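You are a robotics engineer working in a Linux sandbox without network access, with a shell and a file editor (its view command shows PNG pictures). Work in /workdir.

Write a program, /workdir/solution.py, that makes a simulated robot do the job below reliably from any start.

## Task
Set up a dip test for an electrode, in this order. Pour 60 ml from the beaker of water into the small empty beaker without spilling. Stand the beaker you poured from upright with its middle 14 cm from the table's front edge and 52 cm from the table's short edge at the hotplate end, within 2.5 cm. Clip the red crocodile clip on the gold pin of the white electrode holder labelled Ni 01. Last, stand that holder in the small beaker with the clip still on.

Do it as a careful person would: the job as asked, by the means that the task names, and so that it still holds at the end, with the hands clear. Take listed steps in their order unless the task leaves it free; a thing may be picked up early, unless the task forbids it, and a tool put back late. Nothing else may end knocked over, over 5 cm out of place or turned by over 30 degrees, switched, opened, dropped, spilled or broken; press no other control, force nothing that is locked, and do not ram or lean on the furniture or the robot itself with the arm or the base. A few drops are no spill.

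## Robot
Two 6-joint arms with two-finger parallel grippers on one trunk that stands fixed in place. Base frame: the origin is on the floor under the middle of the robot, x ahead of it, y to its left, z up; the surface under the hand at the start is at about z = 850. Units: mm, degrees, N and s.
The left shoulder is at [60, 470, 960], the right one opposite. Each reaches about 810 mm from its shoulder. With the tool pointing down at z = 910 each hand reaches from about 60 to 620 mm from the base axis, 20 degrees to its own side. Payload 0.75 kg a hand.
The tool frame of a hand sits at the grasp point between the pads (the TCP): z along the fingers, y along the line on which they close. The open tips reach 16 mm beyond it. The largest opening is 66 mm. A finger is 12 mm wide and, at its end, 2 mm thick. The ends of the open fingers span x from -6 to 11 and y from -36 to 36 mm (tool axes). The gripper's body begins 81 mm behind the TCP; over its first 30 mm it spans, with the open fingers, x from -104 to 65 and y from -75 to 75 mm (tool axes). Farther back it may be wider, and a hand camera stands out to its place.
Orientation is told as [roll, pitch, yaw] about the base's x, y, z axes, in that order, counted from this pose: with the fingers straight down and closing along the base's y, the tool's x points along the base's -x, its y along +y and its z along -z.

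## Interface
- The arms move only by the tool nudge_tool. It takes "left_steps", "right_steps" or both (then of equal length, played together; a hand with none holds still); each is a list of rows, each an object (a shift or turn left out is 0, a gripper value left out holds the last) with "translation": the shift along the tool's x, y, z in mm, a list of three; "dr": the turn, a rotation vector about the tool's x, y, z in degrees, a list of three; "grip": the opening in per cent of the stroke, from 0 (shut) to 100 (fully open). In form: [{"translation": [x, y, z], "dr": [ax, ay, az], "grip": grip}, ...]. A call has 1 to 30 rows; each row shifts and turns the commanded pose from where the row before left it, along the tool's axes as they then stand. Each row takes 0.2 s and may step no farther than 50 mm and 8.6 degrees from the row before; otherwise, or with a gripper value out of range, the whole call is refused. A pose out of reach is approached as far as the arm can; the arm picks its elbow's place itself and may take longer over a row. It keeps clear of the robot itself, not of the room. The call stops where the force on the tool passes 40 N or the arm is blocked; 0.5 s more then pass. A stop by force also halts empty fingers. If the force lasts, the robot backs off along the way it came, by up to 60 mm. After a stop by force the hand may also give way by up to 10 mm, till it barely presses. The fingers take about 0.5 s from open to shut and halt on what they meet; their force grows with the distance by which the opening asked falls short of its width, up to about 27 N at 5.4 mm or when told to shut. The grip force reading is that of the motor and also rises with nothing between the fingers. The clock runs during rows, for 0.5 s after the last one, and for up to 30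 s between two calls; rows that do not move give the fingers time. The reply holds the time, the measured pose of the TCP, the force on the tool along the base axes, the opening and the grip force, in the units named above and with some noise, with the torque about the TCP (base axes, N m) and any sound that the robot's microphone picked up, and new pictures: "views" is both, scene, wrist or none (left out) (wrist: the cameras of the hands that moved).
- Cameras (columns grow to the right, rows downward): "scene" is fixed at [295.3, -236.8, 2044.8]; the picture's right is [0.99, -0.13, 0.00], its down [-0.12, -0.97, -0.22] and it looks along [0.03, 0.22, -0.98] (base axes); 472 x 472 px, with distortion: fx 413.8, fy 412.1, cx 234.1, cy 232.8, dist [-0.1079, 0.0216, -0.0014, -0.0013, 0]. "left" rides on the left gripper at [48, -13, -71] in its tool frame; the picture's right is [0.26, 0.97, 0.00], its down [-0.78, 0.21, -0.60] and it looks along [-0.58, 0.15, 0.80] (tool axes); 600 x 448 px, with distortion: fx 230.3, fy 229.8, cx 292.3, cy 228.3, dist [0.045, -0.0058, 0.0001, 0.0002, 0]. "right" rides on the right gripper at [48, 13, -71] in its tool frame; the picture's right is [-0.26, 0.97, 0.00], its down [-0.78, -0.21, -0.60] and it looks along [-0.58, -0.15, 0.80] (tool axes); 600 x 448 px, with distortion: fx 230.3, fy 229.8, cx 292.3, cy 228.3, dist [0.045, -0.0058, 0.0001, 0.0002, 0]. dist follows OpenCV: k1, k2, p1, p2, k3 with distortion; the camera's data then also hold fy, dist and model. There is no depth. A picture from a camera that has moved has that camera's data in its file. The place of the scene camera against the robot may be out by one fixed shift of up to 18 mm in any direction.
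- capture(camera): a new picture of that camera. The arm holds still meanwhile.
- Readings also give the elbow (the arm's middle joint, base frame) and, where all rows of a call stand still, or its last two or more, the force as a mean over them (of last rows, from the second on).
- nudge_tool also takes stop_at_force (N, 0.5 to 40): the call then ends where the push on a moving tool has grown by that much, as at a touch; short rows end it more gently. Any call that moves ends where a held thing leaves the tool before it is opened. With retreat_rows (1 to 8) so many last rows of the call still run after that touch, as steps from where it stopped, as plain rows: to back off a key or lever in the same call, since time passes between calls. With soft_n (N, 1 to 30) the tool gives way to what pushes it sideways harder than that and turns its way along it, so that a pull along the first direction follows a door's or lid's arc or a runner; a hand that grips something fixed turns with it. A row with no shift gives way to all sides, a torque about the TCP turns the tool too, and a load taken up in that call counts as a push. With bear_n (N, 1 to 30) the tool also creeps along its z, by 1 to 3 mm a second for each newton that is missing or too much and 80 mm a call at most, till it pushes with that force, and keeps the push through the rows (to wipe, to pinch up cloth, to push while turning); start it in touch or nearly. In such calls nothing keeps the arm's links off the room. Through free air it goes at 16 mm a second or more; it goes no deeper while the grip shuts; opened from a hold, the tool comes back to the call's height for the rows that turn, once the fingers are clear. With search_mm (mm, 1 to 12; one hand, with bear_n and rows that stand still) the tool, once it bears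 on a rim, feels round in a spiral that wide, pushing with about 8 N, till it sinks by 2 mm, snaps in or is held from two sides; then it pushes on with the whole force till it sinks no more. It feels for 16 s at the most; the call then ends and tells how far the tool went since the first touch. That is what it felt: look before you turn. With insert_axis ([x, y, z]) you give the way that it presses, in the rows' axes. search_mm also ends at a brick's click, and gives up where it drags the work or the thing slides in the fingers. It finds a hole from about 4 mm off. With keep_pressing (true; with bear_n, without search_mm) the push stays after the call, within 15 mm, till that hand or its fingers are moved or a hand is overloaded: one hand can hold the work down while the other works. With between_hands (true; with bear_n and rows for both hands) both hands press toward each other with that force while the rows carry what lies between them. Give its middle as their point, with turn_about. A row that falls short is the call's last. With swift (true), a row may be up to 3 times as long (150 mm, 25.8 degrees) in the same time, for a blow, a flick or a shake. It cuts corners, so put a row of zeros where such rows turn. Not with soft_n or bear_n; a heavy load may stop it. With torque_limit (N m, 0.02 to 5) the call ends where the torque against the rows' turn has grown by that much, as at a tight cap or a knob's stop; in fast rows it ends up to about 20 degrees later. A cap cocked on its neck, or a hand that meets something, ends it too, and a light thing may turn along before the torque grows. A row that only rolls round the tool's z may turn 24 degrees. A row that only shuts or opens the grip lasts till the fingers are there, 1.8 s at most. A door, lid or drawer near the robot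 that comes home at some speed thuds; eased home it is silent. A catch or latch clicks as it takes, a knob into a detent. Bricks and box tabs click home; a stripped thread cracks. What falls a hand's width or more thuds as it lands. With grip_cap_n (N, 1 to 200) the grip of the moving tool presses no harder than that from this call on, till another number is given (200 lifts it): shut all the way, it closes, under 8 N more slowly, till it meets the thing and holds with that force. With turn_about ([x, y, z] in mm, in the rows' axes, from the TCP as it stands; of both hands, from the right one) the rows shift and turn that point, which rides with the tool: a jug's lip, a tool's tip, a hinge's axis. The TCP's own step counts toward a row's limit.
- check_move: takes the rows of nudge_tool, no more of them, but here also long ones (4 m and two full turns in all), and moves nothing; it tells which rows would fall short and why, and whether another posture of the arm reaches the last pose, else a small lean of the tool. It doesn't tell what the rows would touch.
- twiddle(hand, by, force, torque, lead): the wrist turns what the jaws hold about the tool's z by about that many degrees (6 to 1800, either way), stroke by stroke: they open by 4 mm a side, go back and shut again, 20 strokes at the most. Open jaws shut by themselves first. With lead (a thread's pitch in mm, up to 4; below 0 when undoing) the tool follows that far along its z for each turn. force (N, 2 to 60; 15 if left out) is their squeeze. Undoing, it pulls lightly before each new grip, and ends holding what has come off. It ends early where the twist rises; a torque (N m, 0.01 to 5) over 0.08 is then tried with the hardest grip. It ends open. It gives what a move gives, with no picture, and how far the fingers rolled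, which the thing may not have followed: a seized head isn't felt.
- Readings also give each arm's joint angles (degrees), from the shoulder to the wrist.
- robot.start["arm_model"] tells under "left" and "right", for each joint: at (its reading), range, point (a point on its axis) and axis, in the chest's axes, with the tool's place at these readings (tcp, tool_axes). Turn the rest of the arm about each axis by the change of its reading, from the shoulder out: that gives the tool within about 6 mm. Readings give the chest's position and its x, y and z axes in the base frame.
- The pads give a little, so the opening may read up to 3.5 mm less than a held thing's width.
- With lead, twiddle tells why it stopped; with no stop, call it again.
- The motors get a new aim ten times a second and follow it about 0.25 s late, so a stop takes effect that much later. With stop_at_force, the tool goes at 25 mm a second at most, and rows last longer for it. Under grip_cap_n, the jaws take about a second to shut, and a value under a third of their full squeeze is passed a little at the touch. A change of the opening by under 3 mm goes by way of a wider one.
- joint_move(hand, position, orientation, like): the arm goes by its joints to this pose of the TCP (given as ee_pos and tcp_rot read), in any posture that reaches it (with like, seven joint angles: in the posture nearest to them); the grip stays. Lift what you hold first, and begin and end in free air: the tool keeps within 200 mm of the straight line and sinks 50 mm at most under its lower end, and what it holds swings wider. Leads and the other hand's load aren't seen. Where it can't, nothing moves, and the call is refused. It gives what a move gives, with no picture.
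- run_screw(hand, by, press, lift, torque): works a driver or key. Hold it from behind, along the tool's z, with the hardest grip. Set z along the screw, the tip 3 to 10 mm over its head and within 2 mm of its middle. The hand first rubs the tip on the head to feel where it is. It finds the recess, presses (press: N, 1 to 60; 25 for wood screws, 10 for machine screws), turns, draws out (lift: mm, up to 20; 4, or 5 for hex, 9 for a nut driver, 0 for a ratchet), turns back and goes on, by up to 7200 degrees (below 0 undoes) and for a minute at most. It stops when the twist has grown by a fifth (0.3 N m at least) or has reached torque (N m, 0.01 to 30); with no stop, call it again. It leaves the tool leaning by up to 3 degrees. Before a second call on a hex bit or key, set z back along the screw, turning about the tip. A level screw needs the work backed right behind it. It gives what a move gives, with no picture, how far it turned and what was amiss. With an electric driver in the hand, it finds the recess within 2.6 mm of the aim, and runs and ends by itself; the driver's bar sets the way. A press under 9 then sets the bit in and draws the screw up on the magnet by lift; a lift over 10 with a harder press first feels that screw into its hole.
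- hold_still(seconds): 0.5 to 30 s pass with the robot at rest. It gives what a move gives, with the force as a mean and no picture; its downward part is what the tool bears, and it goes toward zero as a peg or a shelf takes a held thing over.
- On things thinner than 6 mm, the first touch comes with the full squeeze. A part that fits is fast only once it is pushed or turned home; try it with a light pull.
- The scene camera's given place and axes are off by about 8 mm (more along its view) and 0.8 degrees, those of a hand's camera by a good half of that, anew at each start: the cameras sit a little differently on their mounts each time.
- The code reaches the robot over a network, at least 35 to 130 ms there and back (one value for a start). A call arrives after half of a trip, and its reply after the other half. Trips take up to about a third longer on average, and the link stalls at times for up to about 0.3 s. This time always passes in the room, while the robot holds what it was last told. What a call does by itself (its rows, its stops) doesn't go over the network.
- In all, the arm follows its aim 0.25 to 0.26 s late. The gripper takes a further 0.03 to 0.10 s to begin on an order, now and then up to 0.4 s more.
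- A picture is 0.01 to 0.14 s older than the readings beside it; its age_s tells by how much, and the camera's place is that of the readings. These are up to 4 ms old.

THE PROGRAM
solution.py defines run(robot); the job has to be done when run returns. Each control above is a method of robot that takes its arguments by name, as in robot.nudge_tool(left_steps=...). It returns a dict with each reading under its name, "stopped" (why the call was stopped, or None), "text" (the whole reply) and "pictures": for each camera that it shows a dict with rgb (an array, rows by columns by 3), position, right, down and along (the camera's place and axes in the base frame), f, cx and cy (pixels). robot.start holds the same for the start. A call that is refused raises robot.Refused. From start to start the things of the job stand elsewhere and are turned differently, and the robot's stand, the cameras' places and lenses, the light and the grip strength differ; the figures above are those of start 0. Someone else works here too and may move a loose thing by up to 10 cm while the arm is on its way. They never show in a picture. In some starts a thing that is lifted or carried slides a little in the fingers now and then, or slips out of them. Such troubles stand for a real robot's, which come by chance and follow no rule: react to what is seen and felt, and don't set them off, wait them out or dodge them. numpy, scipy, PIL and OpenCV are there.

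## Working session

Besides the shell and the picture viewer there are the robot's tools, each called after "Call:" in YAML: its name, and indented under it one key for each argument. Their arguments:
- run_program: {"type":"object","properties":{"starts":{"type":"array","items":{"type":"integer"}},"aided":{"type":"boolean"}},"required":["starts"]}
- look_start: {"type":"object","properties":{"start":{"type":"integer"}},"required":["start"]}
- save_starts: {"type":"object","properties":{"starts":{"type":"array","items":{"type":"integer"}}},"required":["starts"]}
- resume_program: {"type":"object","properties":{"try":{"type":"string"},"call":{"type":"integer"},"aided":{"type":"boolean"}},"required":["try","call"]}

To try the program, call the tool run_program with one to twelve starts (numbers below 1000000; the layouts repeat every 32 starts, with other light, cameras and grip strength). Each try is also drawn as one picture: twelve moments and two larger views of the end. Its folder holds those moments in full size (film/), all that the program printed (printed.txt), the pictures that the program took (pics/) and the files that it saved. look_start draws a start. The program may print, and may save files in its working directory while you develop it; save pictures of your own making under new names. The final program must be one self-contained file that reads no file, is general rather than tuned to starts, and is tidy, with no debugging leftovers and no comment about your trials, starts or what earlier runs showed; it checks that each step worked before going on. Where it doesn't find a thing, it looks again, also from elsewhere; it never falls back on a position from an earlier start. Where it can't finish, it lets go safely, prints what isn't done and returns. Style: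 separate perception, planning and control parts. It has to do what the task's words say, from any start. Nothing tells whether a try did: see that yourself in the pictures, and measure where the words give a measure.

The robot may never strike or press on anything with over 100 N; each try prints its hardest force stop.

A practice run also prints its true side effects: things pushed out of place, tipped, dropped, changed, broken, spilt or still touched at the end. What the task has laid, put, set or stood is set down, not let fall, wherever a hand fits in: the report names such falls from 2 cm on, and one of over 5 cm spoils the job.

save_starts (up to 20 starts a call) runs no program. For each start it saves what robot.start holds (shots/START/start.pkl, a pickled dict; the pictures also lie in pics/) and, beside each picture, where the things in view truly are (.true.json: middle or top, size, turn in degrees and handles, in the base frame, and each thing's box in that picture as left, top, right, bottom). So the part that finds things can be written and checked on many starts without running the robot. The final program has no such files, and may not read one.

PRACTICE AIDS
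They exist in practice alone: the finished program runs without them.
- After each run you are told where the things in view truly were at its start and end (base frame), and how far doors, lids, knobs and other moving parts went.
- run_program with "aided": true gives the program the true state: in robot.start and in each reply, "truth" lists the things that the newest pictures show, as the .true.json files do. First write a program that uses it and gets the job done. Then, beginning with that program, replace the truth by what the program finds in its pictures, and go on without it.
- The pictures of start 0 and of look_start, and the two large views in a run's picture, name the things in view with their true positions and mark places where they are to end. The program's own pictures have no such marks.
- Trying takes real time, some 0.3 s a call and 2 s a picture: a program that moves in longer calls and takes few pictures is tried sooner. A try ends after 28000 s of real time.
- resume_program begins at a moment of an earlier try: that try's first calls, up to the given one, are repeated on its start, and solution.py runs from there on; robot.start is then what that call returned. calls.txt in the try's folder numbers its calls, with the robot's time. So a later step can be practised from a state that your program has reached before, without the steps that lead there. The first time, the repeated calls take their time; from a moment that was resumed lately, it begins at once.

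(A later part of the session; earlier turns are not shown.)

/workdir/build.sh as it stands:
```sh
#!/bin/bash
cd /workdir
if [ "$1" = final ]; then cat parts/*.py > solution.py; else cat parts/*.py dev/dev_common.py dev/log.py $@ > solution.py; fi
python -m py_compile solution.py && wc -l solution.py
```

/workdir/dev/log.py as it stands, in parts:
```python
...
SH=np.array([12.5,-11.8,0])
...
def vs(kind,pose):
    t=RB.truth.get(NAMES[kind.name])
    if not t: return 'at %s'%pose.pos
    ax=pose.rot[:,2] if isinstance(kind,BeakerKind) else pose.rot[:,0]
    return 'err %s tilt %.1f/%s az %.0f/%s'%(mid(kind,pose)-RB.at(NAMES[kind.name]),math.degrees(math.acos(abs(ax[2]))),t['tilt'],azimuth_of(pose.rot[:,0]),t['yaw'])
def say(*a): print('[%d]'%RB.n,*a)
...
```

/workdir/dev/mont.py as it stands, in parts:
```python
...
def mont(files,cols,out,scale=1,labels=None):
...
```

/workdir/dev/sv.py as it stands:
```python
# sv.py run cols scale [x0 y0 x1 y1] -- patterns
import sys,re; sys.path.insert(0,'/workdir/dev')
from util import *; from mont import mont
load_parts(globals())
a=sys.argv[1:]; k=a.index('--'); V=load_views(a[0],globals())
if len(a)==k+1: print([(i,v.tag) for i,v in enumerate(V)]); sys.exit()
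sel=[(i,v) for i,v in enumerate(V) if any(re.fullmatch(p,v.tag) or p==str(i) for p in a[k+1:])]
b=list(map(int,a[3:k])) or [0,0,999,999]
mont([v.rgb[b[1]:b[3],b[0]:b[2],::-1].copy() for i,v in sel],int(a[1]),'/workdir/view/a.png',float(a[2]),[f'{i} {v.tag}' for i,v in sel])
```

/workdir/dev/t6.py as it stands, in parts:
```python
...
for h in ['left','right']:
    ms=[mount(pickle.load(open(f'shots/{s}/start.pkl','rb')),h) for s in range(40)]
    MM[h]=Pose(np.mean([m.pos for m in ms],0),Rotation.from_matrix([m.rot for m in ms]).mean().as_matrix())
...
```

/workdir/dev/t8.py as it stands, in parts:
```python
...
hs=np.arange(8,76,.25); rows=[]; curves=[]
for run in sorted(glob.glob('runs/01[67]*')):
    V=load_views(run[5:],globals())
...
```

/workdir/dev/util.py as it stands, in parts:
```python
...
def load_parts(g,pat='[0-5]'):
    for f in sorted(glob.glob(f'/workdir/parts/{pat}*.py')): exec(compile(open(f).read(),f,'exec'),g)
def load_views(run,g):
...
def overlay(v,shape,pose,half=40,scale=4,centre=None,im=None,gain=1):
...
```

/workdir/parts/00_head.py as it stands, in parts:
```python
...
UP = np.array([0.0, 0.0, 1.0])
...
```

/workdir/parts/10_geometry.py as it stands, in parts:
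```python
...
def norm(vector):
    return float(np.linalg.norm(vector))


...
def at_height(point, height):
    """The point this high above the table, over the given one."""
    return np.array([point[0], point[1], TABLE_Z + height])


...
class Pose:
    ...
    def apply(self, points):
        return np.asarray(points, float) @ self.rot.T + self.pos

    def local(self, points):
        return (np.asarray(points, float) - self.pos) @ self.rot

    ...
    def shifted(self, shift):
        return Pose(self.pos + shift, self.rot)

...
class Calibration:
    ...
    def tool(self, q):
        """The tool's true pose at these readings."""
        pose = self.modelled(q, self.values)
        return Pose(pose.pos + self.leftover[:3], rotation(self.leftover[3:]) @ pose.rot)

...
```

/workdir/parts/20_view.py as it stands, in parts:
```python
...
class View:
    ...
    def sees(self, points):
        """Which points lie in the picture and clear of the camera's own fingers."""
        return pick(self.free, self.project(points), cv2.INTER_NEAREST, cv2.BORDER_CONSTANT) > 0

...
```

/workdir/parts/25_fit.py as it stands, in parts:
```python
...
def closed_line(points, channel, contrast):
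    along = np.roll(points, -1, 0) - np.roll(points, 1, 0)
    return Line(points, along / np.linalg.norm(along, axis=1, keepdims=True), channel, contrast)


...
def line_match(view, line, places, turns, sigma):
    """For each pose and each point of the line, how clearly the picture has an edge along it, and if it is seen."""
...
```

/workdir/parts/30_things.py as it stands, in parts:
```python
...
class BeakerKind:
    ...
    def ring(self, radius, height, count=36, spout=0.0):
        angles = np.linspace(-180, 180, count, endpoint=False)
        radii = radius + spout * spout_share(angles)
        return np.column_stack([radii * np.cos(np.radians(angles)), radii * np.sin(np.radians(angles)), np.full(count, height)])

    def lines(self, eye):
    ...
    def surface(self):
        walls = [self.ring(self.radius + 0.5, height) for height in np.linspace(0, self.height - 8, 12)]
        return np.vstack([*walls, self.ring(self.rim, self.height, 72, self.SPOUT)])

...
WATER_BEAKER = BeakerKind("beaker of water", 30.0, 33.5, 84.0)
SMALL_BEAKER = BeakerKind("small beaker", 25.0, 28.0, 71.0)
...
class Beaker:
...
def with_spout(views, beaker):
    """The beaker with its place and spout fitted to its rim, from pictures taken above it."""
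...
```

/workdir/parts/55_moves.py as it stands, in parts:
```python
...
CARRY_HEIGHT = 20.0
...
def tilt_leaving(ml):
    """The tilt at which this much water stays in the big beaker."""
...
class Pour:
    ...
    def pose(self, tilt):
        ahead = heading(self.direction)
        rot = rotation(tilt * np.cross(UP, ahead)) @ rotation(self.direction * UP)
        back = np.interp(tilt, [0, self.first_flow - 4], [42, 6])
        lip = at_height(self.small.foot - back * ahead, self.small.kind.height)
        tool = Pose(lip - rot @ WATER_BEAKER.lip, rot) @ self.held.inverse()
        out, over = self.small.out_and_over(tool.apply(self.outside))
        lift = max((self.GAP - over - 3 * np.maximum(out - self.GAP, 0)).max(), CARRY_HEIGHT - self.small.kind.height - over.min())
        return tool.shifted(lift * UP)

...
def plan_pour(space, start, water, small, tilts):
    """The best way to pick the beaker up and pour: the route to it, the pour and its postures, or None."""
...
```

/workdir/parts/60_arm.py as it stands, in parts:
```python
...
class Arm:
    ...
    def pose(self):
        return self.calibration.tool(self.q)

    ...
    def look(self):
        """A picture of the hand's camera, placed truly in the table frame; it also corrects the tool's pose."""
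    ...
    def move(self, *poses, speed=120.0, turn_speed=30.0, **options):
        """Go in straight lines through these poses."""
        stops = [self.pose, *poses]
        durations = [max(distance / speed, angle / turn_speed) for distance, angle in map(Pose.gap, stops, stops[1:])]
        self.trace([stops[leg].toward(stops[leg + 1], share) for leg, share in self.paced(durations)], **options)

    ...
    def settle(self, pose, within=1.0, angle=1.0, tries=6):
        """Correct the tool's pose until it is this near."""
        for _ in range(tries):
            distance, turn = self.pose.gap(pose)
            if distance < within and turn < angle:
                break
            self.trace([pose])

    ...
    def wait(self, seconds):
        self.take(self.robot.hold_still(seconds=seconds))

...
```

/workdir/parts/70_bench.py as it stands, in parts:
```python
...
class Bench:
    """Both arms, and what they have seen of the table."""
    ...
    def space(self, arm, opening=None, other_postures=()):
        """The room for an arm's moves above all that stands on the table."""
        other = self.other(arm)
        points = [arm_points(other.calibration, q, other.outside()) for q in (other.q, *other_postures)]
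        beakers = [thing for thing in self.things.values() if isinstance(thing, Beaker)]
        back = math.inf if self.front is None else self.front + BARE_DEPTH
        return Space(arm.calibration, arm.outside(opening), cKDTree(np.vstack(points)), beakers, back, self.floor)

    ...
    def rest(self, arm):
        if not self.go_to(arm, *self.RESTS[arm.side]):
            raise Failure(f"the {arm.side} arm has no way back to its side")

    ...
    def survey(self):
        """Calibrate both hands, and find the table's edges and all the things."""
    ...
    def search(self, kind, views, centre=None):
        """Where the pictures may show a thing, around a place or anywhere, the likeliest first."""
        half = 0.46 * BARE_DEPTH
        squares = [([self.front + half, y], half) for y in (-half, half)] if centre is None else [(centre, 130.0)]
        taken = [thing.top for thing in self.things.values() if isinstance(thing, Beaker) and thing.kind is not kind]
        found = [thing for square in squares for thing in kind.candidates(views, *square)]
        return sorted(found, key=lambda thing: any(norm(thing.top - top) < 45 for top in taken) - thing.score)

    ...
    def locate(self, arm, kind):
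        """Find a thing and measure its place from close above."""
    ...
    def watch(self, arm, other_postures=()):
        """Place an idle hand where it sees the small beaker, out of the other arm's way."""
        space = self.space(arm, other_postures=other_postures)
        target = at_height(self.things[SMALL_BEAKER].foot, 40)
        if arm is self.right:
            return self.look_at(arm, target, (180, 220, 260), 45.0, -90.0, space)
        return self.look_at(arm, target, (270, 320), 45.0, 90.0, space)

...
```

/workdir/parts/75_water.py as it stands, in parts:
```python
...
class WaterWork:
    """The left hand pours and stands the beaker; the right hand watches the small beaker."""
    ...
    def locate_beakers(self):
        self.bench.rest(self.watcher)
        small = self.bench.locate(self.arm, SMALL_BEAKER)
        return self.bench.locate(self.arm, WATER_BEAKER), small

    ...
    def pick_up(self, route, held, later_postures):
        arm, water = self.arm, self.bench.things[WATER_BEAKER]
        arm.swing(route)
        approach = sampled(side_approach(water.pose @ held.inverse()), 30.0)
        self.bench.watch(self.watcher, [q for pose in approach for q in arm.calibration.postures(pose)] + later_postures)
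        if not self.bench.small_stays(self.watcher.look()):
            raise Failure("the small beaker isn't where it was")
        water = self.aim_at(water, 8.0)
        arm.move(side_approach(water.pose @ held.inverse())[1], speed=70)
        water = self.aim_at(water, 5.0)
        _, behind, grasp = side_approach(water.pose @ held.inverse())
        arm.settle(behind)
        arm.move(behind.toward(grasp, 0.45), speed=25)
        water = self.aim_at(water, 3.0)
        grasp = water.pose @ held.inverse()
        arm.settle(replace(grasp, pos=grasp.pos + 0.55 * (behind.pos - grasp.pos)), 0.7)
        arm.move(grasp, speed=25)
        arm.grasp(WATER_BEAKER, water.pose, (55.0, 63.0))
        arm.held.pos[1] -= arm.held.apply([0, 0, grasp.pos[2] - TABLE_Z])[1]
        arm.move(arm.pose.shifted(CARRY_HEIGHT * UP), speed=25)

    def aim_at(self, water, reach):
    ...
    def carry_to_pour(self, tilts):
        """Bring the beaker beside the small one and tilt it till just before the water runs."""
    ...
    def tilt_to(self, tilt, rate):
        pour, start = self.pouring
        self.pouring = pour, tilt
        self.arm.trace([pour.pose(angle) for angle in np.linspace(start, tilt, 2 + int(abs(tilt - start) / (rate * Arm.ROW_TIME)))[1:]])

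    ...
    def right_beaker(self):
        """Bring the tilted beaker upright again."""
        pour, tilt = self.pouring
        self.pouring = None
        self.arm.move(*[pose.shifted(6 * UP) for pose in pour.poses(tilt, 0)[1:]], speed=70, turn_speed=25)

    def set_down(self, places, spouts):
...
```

Call:
run_program:
  starts: [0,2,24]
  aided: true

```text
start 0: the program crashed; ended at 114 s after 63 calls; force stops 0; side effects: rinse beaker is still touched; picture: runs/018_start0/film.png
truly, at the start (base frame, mm): rinse beaker middle [454.0, 157.0, 892.0], turned -161.0 degrees; small beaker middle [422.0, 42.0, 886.0], turned 31.0 degrees; optical table front edge top [325.0, 80.0, 850.0], turned -90.0 degrees; red crocodile clip middle [471.0, -171.0, 855.0], turned 0.0 degrees; electrode holder middle [391.0, -90.0, 856.0], turned -90.0 degrees
truly, at the end (base frame, mm): rinse beaker middle [443.0, 123.0, 892.0], turned -108.0 degrees; small beaker middle [422.0, 42.0, 886.0], turned 31.0 degrees; optical table front edge top [325.0, 80.0, 850.0], turned -90.0 degrees; electrode holder middle [391.0, -90.0, 856.0], turned -90.0 degrees; paper strip middle [648.0, -18.0, 850.0], its own corners [[619.0, 254.0, 850.0], [618.0, -291.0, 850.0], [676.0, -291.0, 850.0], [677.0, 254.0, 850.0]], 100% lying open; red lead middle [545.0, -362.0, 852.0]; paper strip middle [771.0, -30.0, 850.0], its own corners [[745.0, 242.0, 850.0], [744.0, -303.0, 850.0], [798.0, -303.0, 850.0], [799.0, 242.0, 850.0]], 100% lying open; stirring speed knob middle [711.0, 407.0, 922.0], turned to 0.0 degrees (shut 0.0, open 280.0); webcam middle [689.0, -348.0, 909.0], turned -90.0 degrees; electrode holder middle [839.0, 123.0, 870.0], turned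 -90.0 degrees; electrode holder middle [839.0, 107.0, 870.0], turned 90.0 degrees; electrode holder middle [839.0, 142.0, 870.0], turned 90.0 degrees; electrode holder middle [839.0, 89.0, 870.0], turned 90.0 degrees; electrode holder middle [839.0, 159.0, 870.0], turned -90.0 degrees; electrode holder middle [839.0, 70.0, 870.0], turned -90.0 degrees; electrode holder middle [839.0, 177.0, 870.0], turned -90.0 degrees
truly, parts that move: heat knob turns from 0 (shut) to 280 (open) degrees: 0 at the start, 0 to 0 on the way, 0 at the end; stirring speed knob turns from 0 (shut) to 280 (open) degrees: 0 at the start, 0 to 0 on the way, 0 at the end; potentiostat power button slides from 0 (shut) to 2 (open) mm: -0 at the start, -0 to -0 on the way, -0 at the end; potentiostat run button slides from 0 (shut) to 2 (open) mm: -0 at the start, -0 to -0 on the way, -0 at the end
42]   refit pour/pick_up/aim_at v19 holes 26 0.18 by [-0.6 -2.5] err [-0.3 -2.7  0. ] tilt 0.0/0 az -160/-161.0
[44]   refit pour/pick_up/aim_at v20 holes 14 0.20 by [-0.6  1.6] err [-0.9 -1.1  0. ] tilt 0.0/0 az -160/-161.0
[49]   refit pour/pick_up/aim_at v21 holes 0 0.19 by [0.5 2.2] err [-0.4  1.1  0. ] tilt 0.0/0 az -160/-161.0
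[55] grasped beaker of water 59.0 [43.1 -0.7 16.6]
[57]   held pour/carry_to_pour/check_hold v22 holes 17 0.16>0.24 by [-2.1 -0.   1. ] [-0.  -0.4 -0. ] 
          old err [-0.6  1.1  0.2] tilt 0.6/1 az -160/-161.0 new err [-1.5 -0.1  1.8] tilt 0.7/1 az -160/-161.0
[58]   refit carry_to_pour/watched_small/small_stays v23 holes 144 0.39 by [-0.1  1.7] err [ 0.1  1.2 -0.5] tilt 0.0/0 az 32/31.0
[58] plan_pour_from_hand 0.0s [('dir', -105, 'hold', np.float64(45.0), 30)]
[60]   held pour/carry_to_pour/check_hold v24 holes 21 -0.03>0.08 by [-4.1  0.  10.8] [ -0.  -20.6   0. ] 
          old err [ 1.1 -6.8 31.1] tilt 0.7/0 az -105/-109.0 new err [ 0.3 -3.7 27.8] tilt 21.2/0 az -107/-109.0
[61]   refit carry_to_pour/watched_small/small_stays v25 holes 138 0.36 by [0.2 1.3] err [ 0.4  0.8 -0.5] tilt 0.0/0 az 32/31.0
[62]   held pour/carry_to_pour/check_hold v26 holes 21 0.06>0.15 by [2.  0.  2.2] [ -0.  -13.7  -0. ] 
          old err [ 0.2 -3.4 27.7] tilt 21.4/0 az -107/-108.0 new err [-1.7  3.9 20.3] tilt 35.1/0 az -110/-108.0
[63]   refit carry_to_pour/watched_small/small_stays v27 holes 140 0.35 by [0.2 1.3] err [ 0.4  0.8 -0.5] tilt 0.0/0 az 32/31.0
[63] plan_pour_from_hand 0.1s NONE
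calls 63 views 28
Traceback (most recent call last):
  File "solution.py", line 1944, in run
    try: _run(RB)
         ~~~~^^^^
  File "solution.py", line 1850, in run
    water.pour()
    ~~~~~~~~~~^^
  File "solution.py", line 1725, in pour
    self.tip(self.carry_to_pour(tilts), water.ml)
             ~~~~~~~~~~~~~~~~~~^^^^^^^
  File "solution.py", line 1786, in carry_to_pour
    pour, way = required(plan_pour_from_hand(self.space(), self.arm.q, self.arm.held, small, tilts), "pour")
                ~~~~~~~~^^^^^^^^^^^^^^^^^^^^^^^^^^^^^^^^^^^^^^^^^^^^^^^^^^^^^^^^^^^^^^^^^^^^^^^^^^^^^^^^^^^^
  File "solution.py", line 1685, in required
    raise Failure(f"there is no free way to {what}")
<run_path>.Failure: there is no free way to pour

start 2: the program ran to its end; ended at 161 s after 88 calls; force stops 0; side effects: none; picture: runs/018_start2/film.png
truly, at the start (base frame, mm): rinse beaker middle [494.0, 243.0, 892.0], turned -51.0 degrees; small beaker middle [391.0, 64.0, 886.0], turned -81.0 degrees; optical table front edge top [375.0, 80.0, 850.0], turned -90.0 degrees; red crocodile clip middle [521.0, -171.0, 855.0], turned 0.0 degrees; electrode holder middle [441.0, -90.0, 856.0], turned -90.0 degrees
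truly, at the end (base frame, mm): rinse beaker middle [380.0, 179.0, 892.0], turned -46.0 degrees; small beaker middle [391.0, 64.0, 886.0], turned -81.0 degrees; optical table front edge top [375.0, 80.0, 850.0], turned -90.0 degrees; red crocodile clip middle [521.0, -171.0, 855.0], turned 0.0 degrees; electrode holder middle [441.0, -90.0, 856.0], turned -90.0 degrees; paper strip middle [698.0, -18.0, 850.0], its own corners [[668.0, 254.0, 850.0], [669.0, -290.0, 850.0], [727.0, -290.0, 850.0], [726.0, 254.0, 850.0]], 100% lying open; red lead middle [595.0, -362.0, 852.0]; paper strip middle [821.0, -30.0, 850.0], its own corners [[795.0, 242.0, 850.0], [794.0, -302.0, 850.0], [848.0, -302.0, 850.0], [849.0, 242.0, 850.0]], 100% lying open; webcam middle [739.0, -348.0, 909.0], turned -90.0 degrees; electrode holder middle [889.0, -36.0, 870.0], turned 90.0 degrees; electrode holder middle [889.0, -18.0, 870.0], turned 90.0 degrees; electrode holder middle [889.0, 0.0, 870.0], turned 90.0 degrees
truly, parts that move: heat knob turns from 0 (shut) to 280 (open) degrees: 0 at the start, 0 to 0 on the way, 0 at the end; stirring speed knob turns from 0 (shut) to 280 (open) degrees: 0 at the start, 0 to 0 on the way, 0 at the end
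.8  1.2 -0.5] tilt 0.0/0 az -82/-81.0
[41]   refit pour/pick_up/aim_at v19 holes 76 0.25 by [-1.  -0.8] err [-1.1 -0.6  0. ] tilt 0.0/0 az -50/-51.0
[43]   refit pour/pick_up/aim_at v20 holes 46 0.27 by [-0.3 -1.5] err [-1.4 -2.1  0. ] tilt 0.0/0 az -50/-51.0
[47]   refit pour/pick_up/aim_at v21 holes 42 0.26 by [-0.   0.2] err [-1.4 -1.9  0. ] tilt 0.0/0 az -50/-51.0
[52] grasped beaker of water 59.2 [34.3  1.5 17.9]
[54]   held pour/carry_to_pour/check_hold v22 holes 39 0.18>0.29 by [-2.3  0.   3.1] [-0.   1.1 -0. ] 
          old err [-1.3 -1.3  0.1] tilt 0.7/1 az -50/-51.0 new err [ 3.3 -1.7  0.5] tilt 1.9/1 az -50/-51.0
[55]   refit carry_to_pour/watched_small/small_stays v23 holes 163 0.37 by [-0.8  0.8] err [-0.7  1.2 -0.5] tilt 0.0/0 az -82/-81.0
[55] plan_pour_from_hand 0.0s [('dir', -45, 'hold', np.float64(38.0), 45)]
[57]   held pour/carry_to_pour/check_hold v24 holes 37 0.23>0.28 by [-0.9  0.   0.9] [ 0.  -4.5  0. ] 
          old err [ 2.7 -1.3  0.8] tilt 0.2/1 az -45/-46.0 new err [ 0.7 -1.3  1. ] tilt 4.3/1 az -45/-46.0
[58]   refit carry_to_pour/watched_small/small_stays v25 holes 159 0.32 by [-0.7  0.4] err [-0.5  0.8 -0.5] tilt 0.0/0 az -82/-81.0
[60]   held pour/tip/check_hold v26 holes 37 0.23>0.28 by [ 1.   0.  -2.3] [0.  2.8 0. ] 
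          old err [ 0.9 -1.   0.6] tilt 28.4/31 az -45/-46.0 new err [ 0.6 -1.1  1. ] tilt 30.3/31 az -45/-46.0
[67]   refit pour/tip/small_stays v27 holes 164 0.34 by [-0.8  1. ] err [-0.7  1.4 -0.5] tilt 0.0/0 az -82/-81.0
[70]   water small beaker v28 71.5 tilt 59
[72]   refit stand/watched_small/small_stays v29 holes 155 0.35 by [-0.6  0.3] err [-0.4  0.7 -0.5] tilt 0.0/0 az -82/-81.0
[73]   held stand/set_down/check_hold v30 holes 33 0.26>0.27 by [ 0.4 -0.   0.1] [0.  3.4 0. ] 
          old err [ 0.8 -1.2  0.7] tilt 0.4/0 az -45/-46.0 new err [ 3.2 -1.2  0.3] tilt 3.2/0 az -45/-46.0
[75]   held stand/set_down/check_hold v31 holes 39 0.23>0.26 by [0.2 0.  1. ] [0.  2.8 0. ] 
          old err [ 0.3 -0.8  0.5] tilt 0.1/0 az -45/-46.0 new err [ 3.1 -0.9 -0.2] tilt 2.8/0 az -45/-46.0
[84]   refit run/stand/locate v32 holes 120 0.37 by [-1.   0.7] err [ 0.4 -0.4  0. ] tilt 0.0/0 az -45/-46.0
[86]   spout -46 lead 0.075
[88]   spout -46 lead 0.075
[88]   water beaker of water v34 82.6 tilt 0
[88]   refit stand/locate/examine v34 holes 156 0.36 by [-0.4 -0.5] err [ 0.1 -0.5  0. ] tilt 0.0/0 az -46/-46.0
[88] located left beaker of water 0.30 err [0.4 0.  0. ] tilt 0.0/0 az -46/-46.0 ml 82.6
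calls 88 views 35

start 24: the program crashed; ended at 187 s after 102 calls; force stops 0; side effects: rinse beaker is still touched; picture: runs/018_start24/film.png
truly, at the start (base frame, mm): rinse beaker middle [490.0, 202.0, 892.0], turned 154.0 degrees; small beaker middle [382.0, 81.0, 886.0], turned -167.0 degrees; optical table front edge top [375.0, 80.0, 850.0], turned -90.0 degrees; red crocodile clip middle [521.0, -171.0, 855.0], turned 0.0 degrees; electrode holder middle [441.0, -90.0, 856.0], turned -90.0 degrees
truly, at the end (base frame, mm): rinse beaker middle [489.0, 203.0, 902.0], turned -119.0 degrees; small beaker middle [382.0, 81.0, 886.0], turned -167.0 degrees; optical table front edge top [375.0, 80.0, 850.0], turned -90.0 degrees; red crocodile clip middle [521.0, -171.0, 855.0], turned 0.0 degrees; electrode holder middle [441.0, -90.0, 856.0], turned -90.0 degrees; paper strip middle [698.0, -18.0, 850.0], its own corners [[669.0, 254.0, 850.0], [668.0, -291.0, 850.0], [726.0, -291.0, 850.0], [727.0, 254.0, 850.0]], 100% lying open; stirring speed knob middle [761.0, 407.0, 922.0], turned to 0.0 degrees (shut 0.0, open 280.0); heat knob middle [761.0, 453.0, 922.0], turned to 0.0 degrees (shut 0.0, open 280.0); electrode holder middle [889.0, 196.0, 870.0], turned 90.0 degrees; electrode holder middle [889.0, 214.0, 870.0], turned 90.0 degrees; electrode holder middle [889.0, 177.0, 870.0], turned -90.0 degrees; electrode holder middle [889.0, 159.0, 870.0], turned -90.0 degrees; electrode holder middle [889.0, 142.0, 870.0], turned 90.0 degrees; paper strip middle [821.0, -30.0, 850.0], its own corners [[795.0, 242.0, 850.0], [794.0, -303.0, 850.0], [848.0, -303.0, 850.0], [849.0, 242.0, 850.0]], 100% lying open;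 electrode holder middle [889.0, 123.0, 870.0], turned -90.0 degrees; electrode holder middle [889.0, 107.0, 870.0], turned 90.0 degrees
truly, parts that move: heat knob turns from 0 (shut) to 280 (open) degrees: 0 at the start, 0 to 0 on the way, 0 at the end; stirring speed knob turns from 0 (shut) to 280 (open) degrees: 0 at the start, 0 to 0 on the way, 0 at the end; potentiostat power button slides from 0 (shut) to 2 (open) mm: -0 at the start, -0 to -0 on the way, -0 at the end; potentiostat run button slides from 0 (shut) to 2 (open) mm: -0 at the start, -0 to -0 on the way, -0 at the end
r [ 1.1 -0.5 -0.5] tilt 0.0/0 az -168/-167.0
[79] located left small beaker 0.30 err [ 0.5  0.4 -0.5] tilt 0.0/0 az -168/-167.0 ml 0.0
[81]   refit pour/locate_beakers/locate v27 holes 210 0.35 by [0.6 2.5] err [-0.2  0.7  0. ] tilt 0.0/0 az -120/-119.0
[83]   spout -118 lead 0.071
[85]   spout -116 lead 0.057
[85]   water beaker of water v29 149.8 tilt 0
[85]   refit locate_beakers/locate/examine v29 holes 129 0.36 by [-0.1 -0.2] err [-0.3  0.1  0. ] tilt 0.0/0 az -116/-119.0
[85] located left beaker of water 0.31 err [-0.2  0.3  0. ] tilt 0.0/0 az -116/-119.0 ml 149.8
[85] plan_pour 0.9s [('dir', -120, 'hold', np.float64(38.0), 30)]
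[89]   refit pour/pick_up/small_stays v31 holes 120 0.41 by [-0.2  1.1] err [ 0.4  1.5 -0.5] tilt 0.0/0 az -168/-167.0
[90]   refit pour/pick_up/aim_at v32 holes 35 0.24 by [ 0.5 -1.2] err [ 0.4 -0.9  0. ] tilt 0.0/0 az -116/-119.0
[92]   refit pour/pick_up/aim_at v33 holes 23 0.18 by [-0.7 -1. ] err [-0.4 -1.8  0. ] tilt 0.0/0 az -116/-119.0
[95]   refit pour/pick_up/aim_at v34 holes 18 0.20 by [-0.1  1. ] err [-0.4 -0.9  0. ] tilt 0.0/0 az -116/-119.0
[99] grasped beaker of water 59.6 [33.3 -0.8 18.1]
[101]   held pour/carry_to_pour/check_hold v35 holes 19 0.18>0.21 by [-1.9  0.   0.2] [0.  1.1 0. ] 
          old err [ 0.3 -0.2 -0.4] tilt 1.1/1 az -116/-119.0 new err [ 0.5 -2.1  1.1] tilt 2.0/1 az -116/-119.0
[102]   refit carry_to_pour/watched_small/small_stays v36 holes 120 0.41 by [0.1 1.2] err [ 0.6  1.6 -0.5] tilt 0.0/0 az -168/-167.0
[102] plan_pour_from_hand 0.3s NONE
calls 102 views 37
Traceback (most recent call last):
  File "solution.py", line 1944, in run
    try: _run(RB)
         ~~~~^^^^
  File "solution.py", line 1850, in run
    water.pour()
    ~~~~~~~~~~^^
  File "solution.py", line 1725, in pour
    self.tip(self.carry_to_pour(tilts), water.ml)
             ~~~~~~~~~~~~~~~~~~^^^^^^^
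  File "solution.py", line 1786, in carry_to_pour
    pour, way = required(plan_pour_from_hand(self.space(), self.arm.q, self.arm.held, small, tilts), "pour")
                ~~~~~~~~^^^^^^^^^^^^^^^^^^^^^^^^^^^^^^^^^^^^^^^^^^^^^^^^^^^^^^^^^^^^^^^^^^^^^^^^^^^^^^^^^^^^
  File "solution.py", line 1685, in required
    raise Failure(f"there is no free way to {what}")
<run_path>.Failure: there is no free way to pour
```

```bash
cd /workdir && cat runs/018_start0/printed.txt | head -60 | cut -c1-200; python - <<'E'
import pickle,numpy as np
for r,a,b in (('018_start0',53,64),('018_start24',97,103)):
    R=pickle.load(open(f'runs/{r}/rec.pkl','rb'))
    for i in range(a,min(b,len(R))):
        k,d=R[i]; t=[t for t in d.get('truth') or [] if t['name']=='rinse beaker']
        print(i,k,d.get('t'),d.get('left_ee_pos'),d.get('left_grip_width'),d.get('left_grasp_force'),d.get('left_wrist_force'),d.get('stopped'),d.get('heard'),t and (t[0]['centre'],t[0]['yaw'],t[0]['tilt']))
E
python dev/sv.py 018_start0 3 0.8 -- 19 20 21 22 24 25
```

```text
[13] left calibrated [ -0.3  -0.2   0.1   1.   -0.4   2.9   6.9   0.6  -6.6  -0.   -0.1  -0.1  12.1 -11.3  -0.3] [ 12.5 -12.4   0. ] [299, 136, 202, 177, 224, 271]
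[22] right calibrated [ 0.6 -0.   0.  -2.   0.9  0.   3.5  2.6 -3.2 -0.1  0.   0.  -9.5 15.4 -0.3] [-10.5  11.9   0. ] [291, 195, 151, 210, 238]
[23] edges 203.0 686.0 SH [ 12.5 -11.8   0. ] [ 14.5 -13.1   0. ]
[23]     beaker of water 0.31 err [-0.1  0.   0. ] tilt 0.0/0 az 0/-161.0
[23]     small beaker 0.28 err [ 0.2 -0.5 -0.5] tilt 0.0/0 az 0/31.0
[23]     electrode holder 0.40 err [-0.4 -0.4  0.4] tilt 88.0/88 az 0/-90.0
[23]     red clip 0.29 err [-0.1 -0.2  0.5] tilt 90.0/90 az 89/0.0
[26]   refit pour/locate_beakers/locate v11 holes 135 0.36 by [-0.4  0. ] err [-0.2 -0.5 -0.5] tilt 0.0/0 az 0/31.0
[28]   spout 32 lead 0.106
[30]   spout 32 lead 0.096
[30]   water small beaker v13 0.0 tilt 0
[30]   refit locate_beakers/locate/examine v13 holes 161 0.35 by [-0.3  0.1] err [-0.2 -0.4 -0.5] tilt 0.0/0 az 32/31.0
[30] located left small beaker 0.33 err [ 0.2 -0.5 -0.5] tilt 0.0/0 az 32/31.0 ml 0.0
[32]   refit pour/locate_beakers/locate v14 holes 235 0.33 by [-1.3 -1. ] err [-1.4 -1.   0. ] tilt 0.0/0 az 0/-161.0
[34]   spout -160 lead 0.036
[36]   spout -160 lead 0.088
[36]   water beaker of water v16 149.1 tilt 0
[36]   refit locate_beakers/locate/examine v16 holes 181 0.38 by [-0.1 -0. ] err [ 0.1 -0.3  0. ] tilt 0.0/0 az -160/-161.0
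[36] located left beaker of water 0.33 err [ 0.2 -0.2  0. ] tilt 0.0/0 az -160/-161.0 ml 149.1
[36] plan_pour 0.4s [('dir', -105, 'hold', np.float64(45.0), 30)]
[41]   refit pour/pick_up/small_stays v18 holes 141 0.40 by [-0.2  1.7] err [ 0.   1.3 -0.5] tilt 0.0/0 az 32/31.0
[42]   refit pour/pick_up/aim_at v19 holes 26 0.18 by [-0.6 -2.5] err [-0.3 -2.7  0. ] tilt 0.0/0 az -160/-161.0
[44]   refit pour/pick_up/aim_at v20 holes 14 0.20 by [-0.6  1.6] err [-0.9 -1.1  0. ] tilt 0.0/0 az -160/-161.0
[49]   refit pour/pick_up/aim_at v21 holes 0 0.19 by [0.5 2.2] err [-0.4  1.1  0. ] tilt 0.0/0 az -160/-161.0
[55] grasped beaker of water 59.0 [43.1 -0.7 16.6]
[57]   held pour/carry_to_pour/check_hold v22 holes 17 0.16>0.24 by [-2.1 -0.   1. ] [-0.  -0.4 -0. ] 
          old err [-0.6  1.1  0.2] tilt 0.6/1 az -160/-161.0 new err [-1.5 -0.1  1.8] tilt 0.7/1 az -160/-161.0
[58]   refit carry_to_pour/watched_small/small_stays v23 holes 144 0.39 by [-0.1  1.7] err [ 0.1  1.2 -0.5] tilt 0.0/0 az 32/31.0
[58] plan_pour_from_hand 0.0s [('dir', -105, 'hold', np.float64(45.0), 30)]
[60]   held pour/carry_to_pour/check_hold v24 holes 21 -0.03>0.08 by [-4.1  0.  10.8] [ -0.  -20.6   0. ] 
          old err [ 1.1 -6.8 31.1] tilt 0.7/0 az -105/-109.0 new err [ 0.3 -3.7 27.8] tilt 21.2/0 az -107/-109.0
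[61]   refit carry_to_pour/watched_small/small_stays v25 holes 138 0.36 by [0.2 1.3] err [ 0.4  0.8 -0.5] tilt 0.0/0 az 32/31.0
[62]   held pour/carry_to_pour/check_hold v26 holes 21 0.06>0.15 by [2.  0.  2.2] [ -0.  -13.7  -0. ] 
          old err [ 0.2 -3.4 27.7] tilt 21.4/0 az -107/-108.0 new err [-1.7  3.9 20.3] tilt 35.1/0 az -110/-108.0
[63]   refit carry_to_pour/watched_small/small_stays v27 holes 140 0.35 by [0.2 1.3] err [ 0.4  0.8 -0.5] tilt 0.0/0 az 32/31.0
[63] plan_pour_from_hand 0.1s NONE
calls 63 views 28
Traceback (most recent call last):
  File "solution.py", line 1944, in run
    try: _run(RB)
         ~~~~^^^^
  File "solution.py", line 1850, in run
    water.pour()
    ~~~~~~~~~~^^
  File "solution.py", line 1725, in pour
    self.tip(self.carry_to_pour(tilts), water.ml)
             ~~~~~~~~~~~~~~~~~~^^^^^^^
  File "solution.py", line 1786, in carry_to_pour
    pour, way = required(plan_pour_from_hand(self.space(), self.arm.q, self.arm.held, small, tilts), "pour")
                ~~~~~~~~^^^^^^^^^^^^^^^^^^^^^^^^^^^^^^^^^^^^^^^^^^^^^^^^^^^^^^^^^^^^^^^^^^^^^^^^^^^^^^^^^^^^
  File "solution.py", line 1685, in required
    raise Failure(f"there is no free way to {what}")
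<run_path>.Failure: there is no free way to pour
53 nudge_tool 104.8 [452.4, 156.1, 894.0] 66.0 0.1 [23.1, -6.6, -6.1] None None ([454.0, 157.0, 892.0], -161.0, 0)
54 nudge_tool 106.3 [452.1, 155.6, 894.4] 59.0 26.7 [19.3, -6.9, -0.1] None None ([455.0, 156.0, 892.0], -161.0, 0)
55 nudge_tool 107.0 [452.0, 155.6, 894.4] 59.0 27.4 [18.7, -5.3, -0.9] None None ([455.0, 156.0, 892.0], -161.0, 0)
56 nudge_tool 108.8 [452.2, 155.7, 908.9] 59.0 27.0 [-0.1, 0.1, -10.9] None None ([455.0, 156.0, 907.0], -161.0, 1)
57 capture None None None None None None None ([455.0, 156.0, 907.0], -161.0, 1)
58 capture None None None None None None None ([455.0, 156.0, 907.0], -161.0, 1)
59 nudge_tool 113.3 [441.5, 116.7, 924.2] 61.2 27.6 [15.0, -5.8, -8.7] None None ([443.0, 123.0, 892.0], -109.0, 0)
60 capture None None None None None None None ([443.0, 123.0, 892.0], -109.0, 0)
61 capture None None None None None None None ([443.0, 123.0, 892.0], -108.0, 0)
62 capture None None None None None None None ([443.0, 123.0, 892.0], -108.0, 0)
63 capture None None None None None None None ([443.0, 123.0, 892.0], -108.0, 0)
97 nudge_tool 182.7 [501.1, 214.0, 894.8] 66.1 0.0 [-10.9, 4.2, 3.8] None None ([490.0, 203.0, 892.0], -119.0, 0)
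98 nudge_tool 184.1 [501.6, 213.6, 894.9] 59.6 23.6 [-9.2, 3.3, 4.5] None None ([491.0, 203.0, 892.0], -118.0, 0)
99 nudge_tool 184.9 [501.7, 213.5, 894.9] 59.6 24.0 [-8.7, 3.5, 4.2] None None ([491.0, 203.0, 892.0], -118.0, 0)
100 nudge_tool 186.6 [499.7, 213.4, 905.7] 59.6 23.9 [0.8, -0.8, -12.3] None None ([489.0, 203.0, 902.0], -119.0, 1)
101 capture None None None None None None None ([489.0, 203.0, 902.0], -119.0, 1)
102 capture None None None None None None None ([489.0, 203.0, 902.0], -119.0, 1)
```

View /workdir/view/a.png

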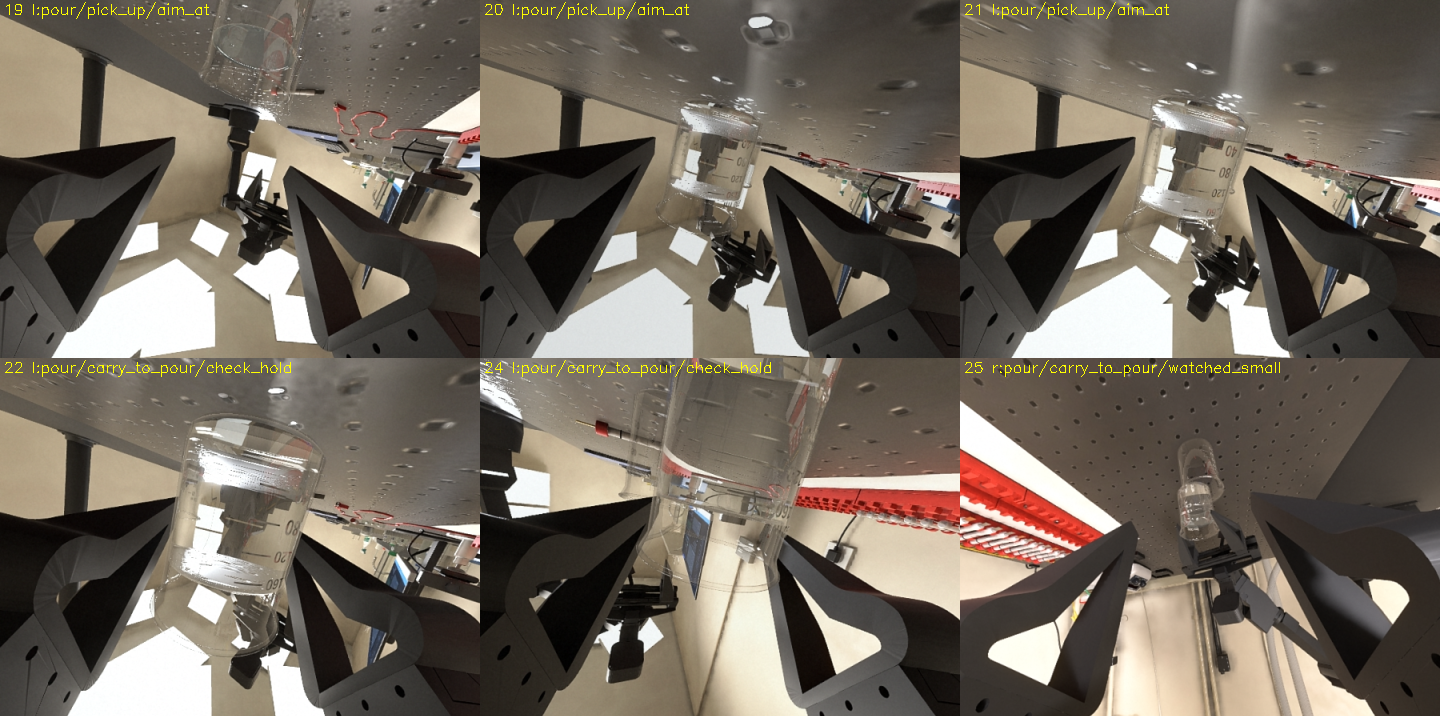

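```bash
cd /workdir && cat > dev/t15.py <<'E'
import sys; sys.path.insert(0,'dev')
from util import *; from mont import mont
load_parts(globals(),'[0-3]'); SH=np.array([12.5,-11.8,0])
ims=[];lab=[]
for run in ('018_start0','018_start2','018_start24'):
    V=load_views(run,globals())
    print(run); 
    for i,v in enumerate(V[11:],11):
        if v.tag[0]=='l' and v.d['holes']<100: print(i,v.tag,v.d['holes'],v.d['left'])
V=load_views('018_start2',globals())
for i in (22,24,26,31):
    v=V[i]; held=Pose(*V[22].d['held']); p=v.tool@held
    ims.append(overlay(v,WATER_BEAKER,p,130,1.8,p.apply([0,0,42]))); lab.append(str(i))
for i,j in ((22,23),(24,25),(26,27),(26,28)):
    p=V[i].tool@held; ims.append(overlay(V[j],WATER_BEAKER,p,78,3,p.apply([0,0,42]))); lab.append(str(j))
mont(ims,4,'view/a.png',1,lab)
E
python dev/t15.py
```

```text
018_start0
19 l:pour/pick_up/aim_at 26 [ 0.56 -0.73 -2.09  0.12  0.2  -0.18]
20 l:pour/pick_up/aim_at 14 [-1.83  1.04 -0.96  0.06 -0.16 -0.12]
21 l:pour/pick_up/aim_at 0 [-1.83  1.04 -0.96  0.06 -0.16 -0.12]
22 l:pour/carry_to_pour/check_hold 17 [-1.59  0.29 -0.3  -0.03 -0.1  -0.04]
24 l:pour/carry_to_pour/check_hold 21 [-1.5  -2.67 -0.54 -0.16 -0.27 -0.17]
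26 l:pour/carry_to_pour/check_hold 21 [-1.54 -2.32 -0.59 -0.41 -0.32  0.04]
018_start2
19 l:pour/pick_up/aim_at 76 [-0.68 -1.36  0.6  -0.2  -0.11 -0.35]
20 l:pour/pick_up/aim_at 46 [ 0.35 -2.13  0.4   0.05 -0.24 -0.23]
21 l:pour/pick_up/aim_at 42 [ 0.08 -1.67  0.26  0.03 -0.15 -0.21]
22 l:pour/carry_to_pour/check_hold 39 [ 0.38 -1.08 -0.11  0.02 -0.11 -0.17]
24 l:pour/carry_to_pour/check_hold 37 [ 0.91 -1.34  0.69  0.03 -0.01 -0.09]
26 l:pour/tip/check_hold 37 [ 0.54 -0.82  0.37  0.02  0.01  0.09]
30 l:stand/set_down/check_hold 33 [ 0.57 -1.4   0.54 -0.21 -0.15 -0.1 ]
31 l:stand/set_down/check_hold 39 [ 0.71 -1.14  0.18  0.05 -0.03 -0.16]
018_start24
19 l:shift/pick_up/aim_at 31 [ 1.25 -1.09 -2.39 -0.01  0.11 -0.23]
20 l:shift/pick_up/aim_at 0 [ 1.25 -1.09 -2.39 -0.01  0.11 -0.23]
21 l:shift/pick_up/aim_at 0 [ 1.25 -1.09 -2.39 -0.01  0.11 -0.23]
22 l:shift/set_down/check_hold 20 [-0.64 -0.72 -0.39 -0.09  0.13  0.04]
23 l:shift/set_down/check_hold 31 [-0.45 -1.17 -0.23  0.2  -0.11 -0.24]
32 l:pour/pick_up/aim_at 35 [ 0.99 -0.71 -2.22  0.05  0.09  0.03]
33 l:pour/pick_up/aim_at 23 [-0.43 -1.5  -0.82  0.17 -0.34 -0.14]
34 l:pour/pick_up/aim_at 18 [-0.55 -1.05 -0.6   0.08 -0.27 -0.24]
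35 l:pour/carry_to_pour/check_hold 19 [ 0.13 -0.87 -1.37 -0.01 -0.09 -0.14]
```

View /workdir/view/a.png

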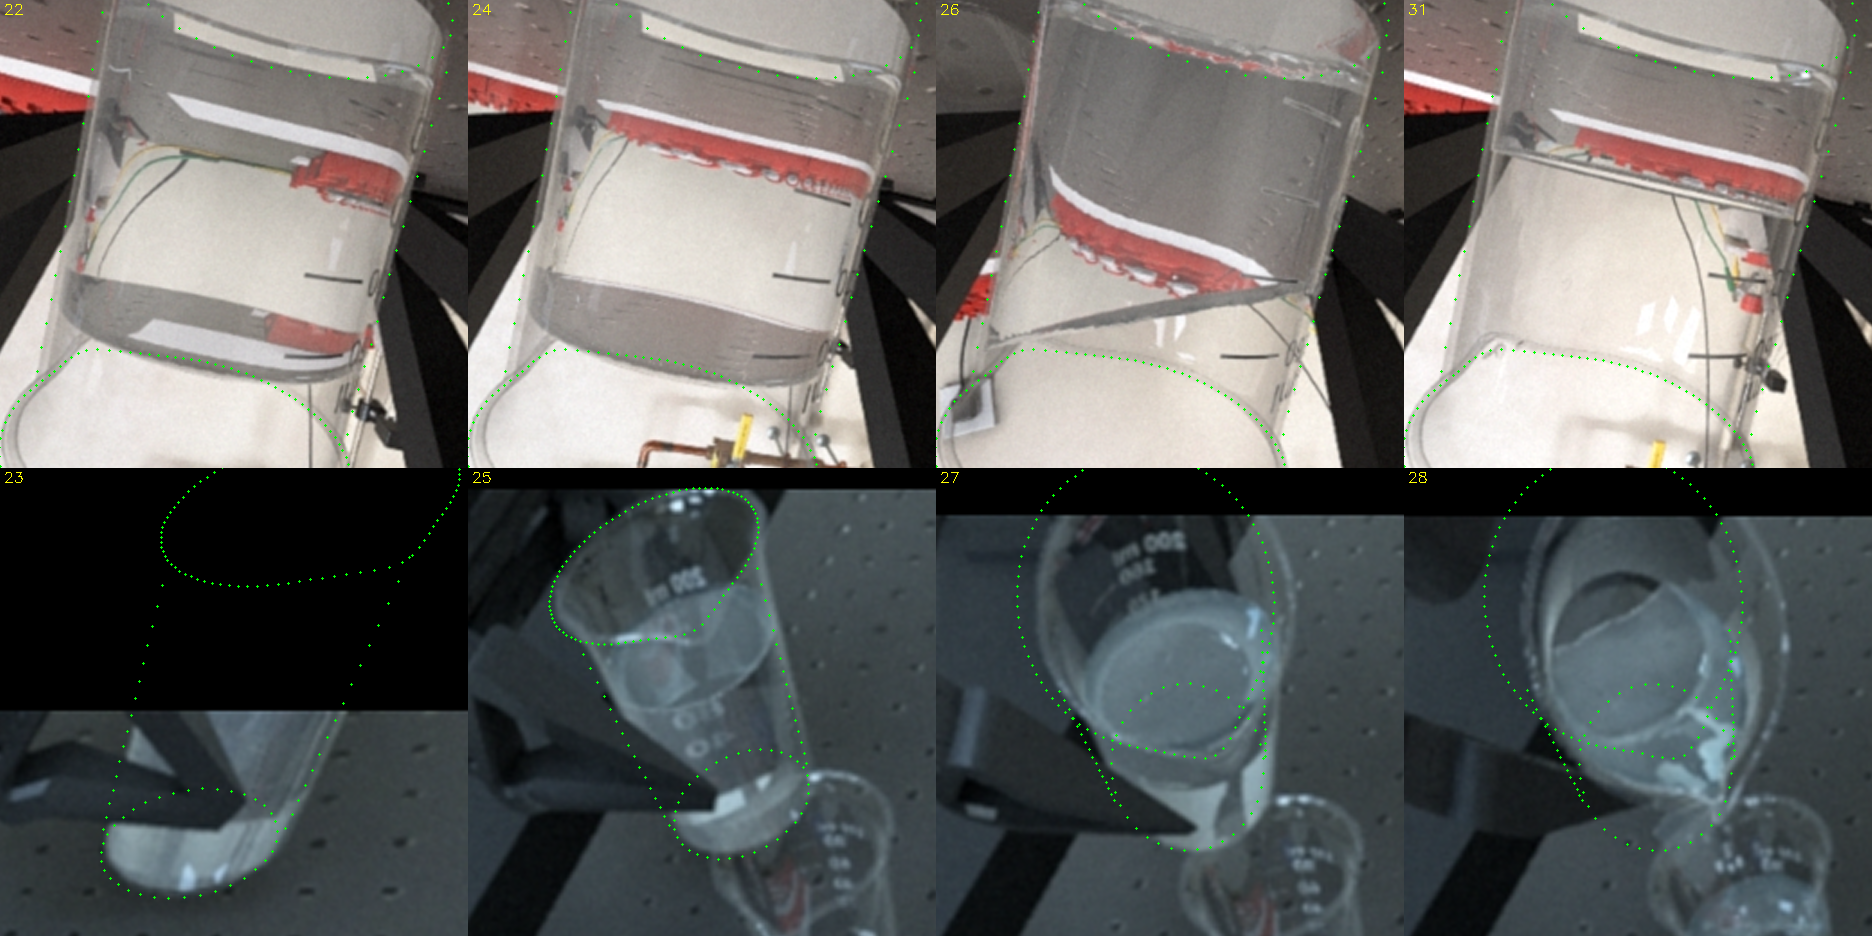

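```bash
cd /workdir && cat > dev/t16.py <<'E'
import sys; sys.path.insert(0,'dev')
from util import *; from mont import mont
load_parts(globals(),'[0-3]'); SH=np.array([12.5,-11.8,0])
data={WATER_BEAKER:[],SMALL_BEAKER:[]}
for run in sorted(glob.glob('runs/01[67]*')):
    V=load_views(run[5:],globals())
    for k,n in ((WATER_BEAKER,'rinse beaker'),(SMALL_BEAKER,'small beaker')):
        t=V[6].d['truth'][n]; b,_=with_spout(V[:8],Beaker(k,at_height(np.array(t['centre'])+SH,0)))
        for v in V[:14]:
            if norm(v.pose.pos-b.top)<300 and v.sees(b.pose.apply(k.surface())).mean()>.9: data[k].append((v,b))
ims=[]
for k,D in data.items():
  print(k.name,len(D))
  for sig in (0.5,1.0):
    for name,r0,h0,sp in (('rim',k.rim,k.height-1,k.SPOUT),('foot',k.radius-1,1,0)):
        rs=r0+np.arange(-4,3.1,.25); hs=h0+np.arange(-4,5.1,.25); M=np.zeros((len(rs),len(hs)))
        for v,b in D:
            for i,r in enumerate(rs):
                m,s=line_match(v,closed_line(k.ring(r,0,60,sp),'light',.05),b.foot+hs[:,None]*UP,np.tile(b.pose.rot,(len(hs),1,1)),sig); M[i]+=m.mean(1)/len(D)
        i,j=np.unravel_index(M.argmax(),M.shape); print('  ',sig,name,rs[i],hs[j],'%.3f now %.3f'%(M.max(),M[16,16]))
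        ims.append(cv2.resize(cv2.applyColorMap(np.clip(M/M.max()*255,0,255).astype(np.uint8),2),None,fx=8,fy=8,interpolation=0))
    rs=k.radius+np.arange(-4,3.1,.25); M=np.zeros(len(rs))
    for v,b in D:
        eye=b.pose.local(v.pose.pos)
        if norm(eye[:2])<70: continue
        for i,r in enumerate(rs):
            for l in replace(k,radius=r).lines(eye)[2:]: M[i]+=line_match(v,l,b.foot[None],b.pose.rot[None],sig)[0].mean()/len(D)/2
    print('  wall',rs[M.argmax()],(M*100).round().astype(int))
mont(ims,4,'view/a.png')
E
python dev/t16.py
```

```text
beaker of water 51
   0.5 rim 34.0 83.0 0.364 now 0.350
   0.5 foot 30.5 5.0 0.345 now 0.292
  wall 30.25 [11 11 12 13 14 15 17 18 20 22 24 26 29 31 32 34 34 34 34 33 32 30 28 25 23 20 17 14 12]
   1.0 rim 33.75 83.25 0.328 now 0.323
   1.0 foot 30.5 5.25 0.330 now 0.289
  wall 30.25 [11 12 14 15 16 17 19 21 22 24 25 27 28 30 31 31 32 32 32 31 31 30 28 27 25 24 22 20 17]
small beaker 58
   0.5 rim 28.5 69.75 0.377 now 0.363
   0.5 foot 24.0 2.75 0.325 now 0.306
  wall 24.75 [14 14 15 15 16 17 18 20 22 24 26 27 28 29 30 30 30 29 28 26 24 21 19 17 14 12 10  8  7]
   1.0 rim 28.25 70.5 0.349 now 0.343
   1.0 foot 24.0 2.75 0.298 now 0.287
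  wall 24.75 [14 15 16 16 17 18 20 21 23 24 25 26 27 28 28 29 28 28 27 26 25 23 22 20 18 16 14 12 11]
```

```bash
cd /workdir && python - <<'E'
def sub(p,a,b):
    s=open(p).read(); assert s.count(a)==1,(p,a,s.count(a)); open(p,'w').write(s.replace(a,b))
sub('parts/75_water.py','''        arm.move(arm.pose.shifted(CARRY_HEIGHT * UP), speed=25)
''','''        lifted = arm.pose.shifted(CARRY_HEIGHT * UP)
        arm.move(lifted, speed=25)
        arm.settle(lifted, 2.0)
''')
sub('parts/55_moves.py','[42, 6])','[54, 6])')
sub('parts/70_bench.py','target = at_height(self.things[SMALL_BEAKER].foot, 40)','target = self.things[SMALL_BEAKER].top')
import pickle
for s in (2,34): print(pickle.load(open(f'shots/{s}/start.pkl','rb'))['pictures']['left']['cx'])
E
cat > dev/e11.py <<'E'
# calibration by pouring on the table
def _go(robot):
    cx=robot.start['pictures']['left']['cx']
    bench=Bench(robot); bench.survey(); w=WaterWork(bench)
    water,small=w.locate_beakers()
    fake=replace(small,foot=small.foot+[95,20,0]); bench.things[SMALL_BEAKER]=fake
    bench.small_stays=lambda v:True
    w.check_hold=lambda:None
    tilts=(tilt_leaving(150),tilt_leaving(90))
    route,pour,postures=plan_pour(w.space(),w.arm.q,water,fake,tilts)
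    w.pick_up(route,pour.held,postures); pour=w.carry_to_pour(tilts)
    w.pouring=pour,0.; w.tilt_to(30,10); w.arm.look(); w.arm.settle(pour.pose(30),1,.7)
    T=57 if abs(cx-CX2)<.01 else 68
    w.tilt_to(T,8); w.arm.wait(4); w.arm.look(); w.watcher.look(); say('tilt',T,vs(WATER_BEAKER,w.arm.pose@w.arm.held))
    w.right_beaker(); w.set_down([w.goal+[30,40,0]],w.ANY_SPOUT); bench.rest(bench.right); bench.locate(w.arm,WATER_BEAKER)
_run=_go
E
python - <<'E' >> dev/e11.py
import pickle; print('CX2=',pickle.load(open('/workdir/shots/2/start.pkl','rb'))['pictures']['left']['cx'])
E
./build.sh dev/e11.py
```

```text
292.3
292.3
1964 solution.py
```

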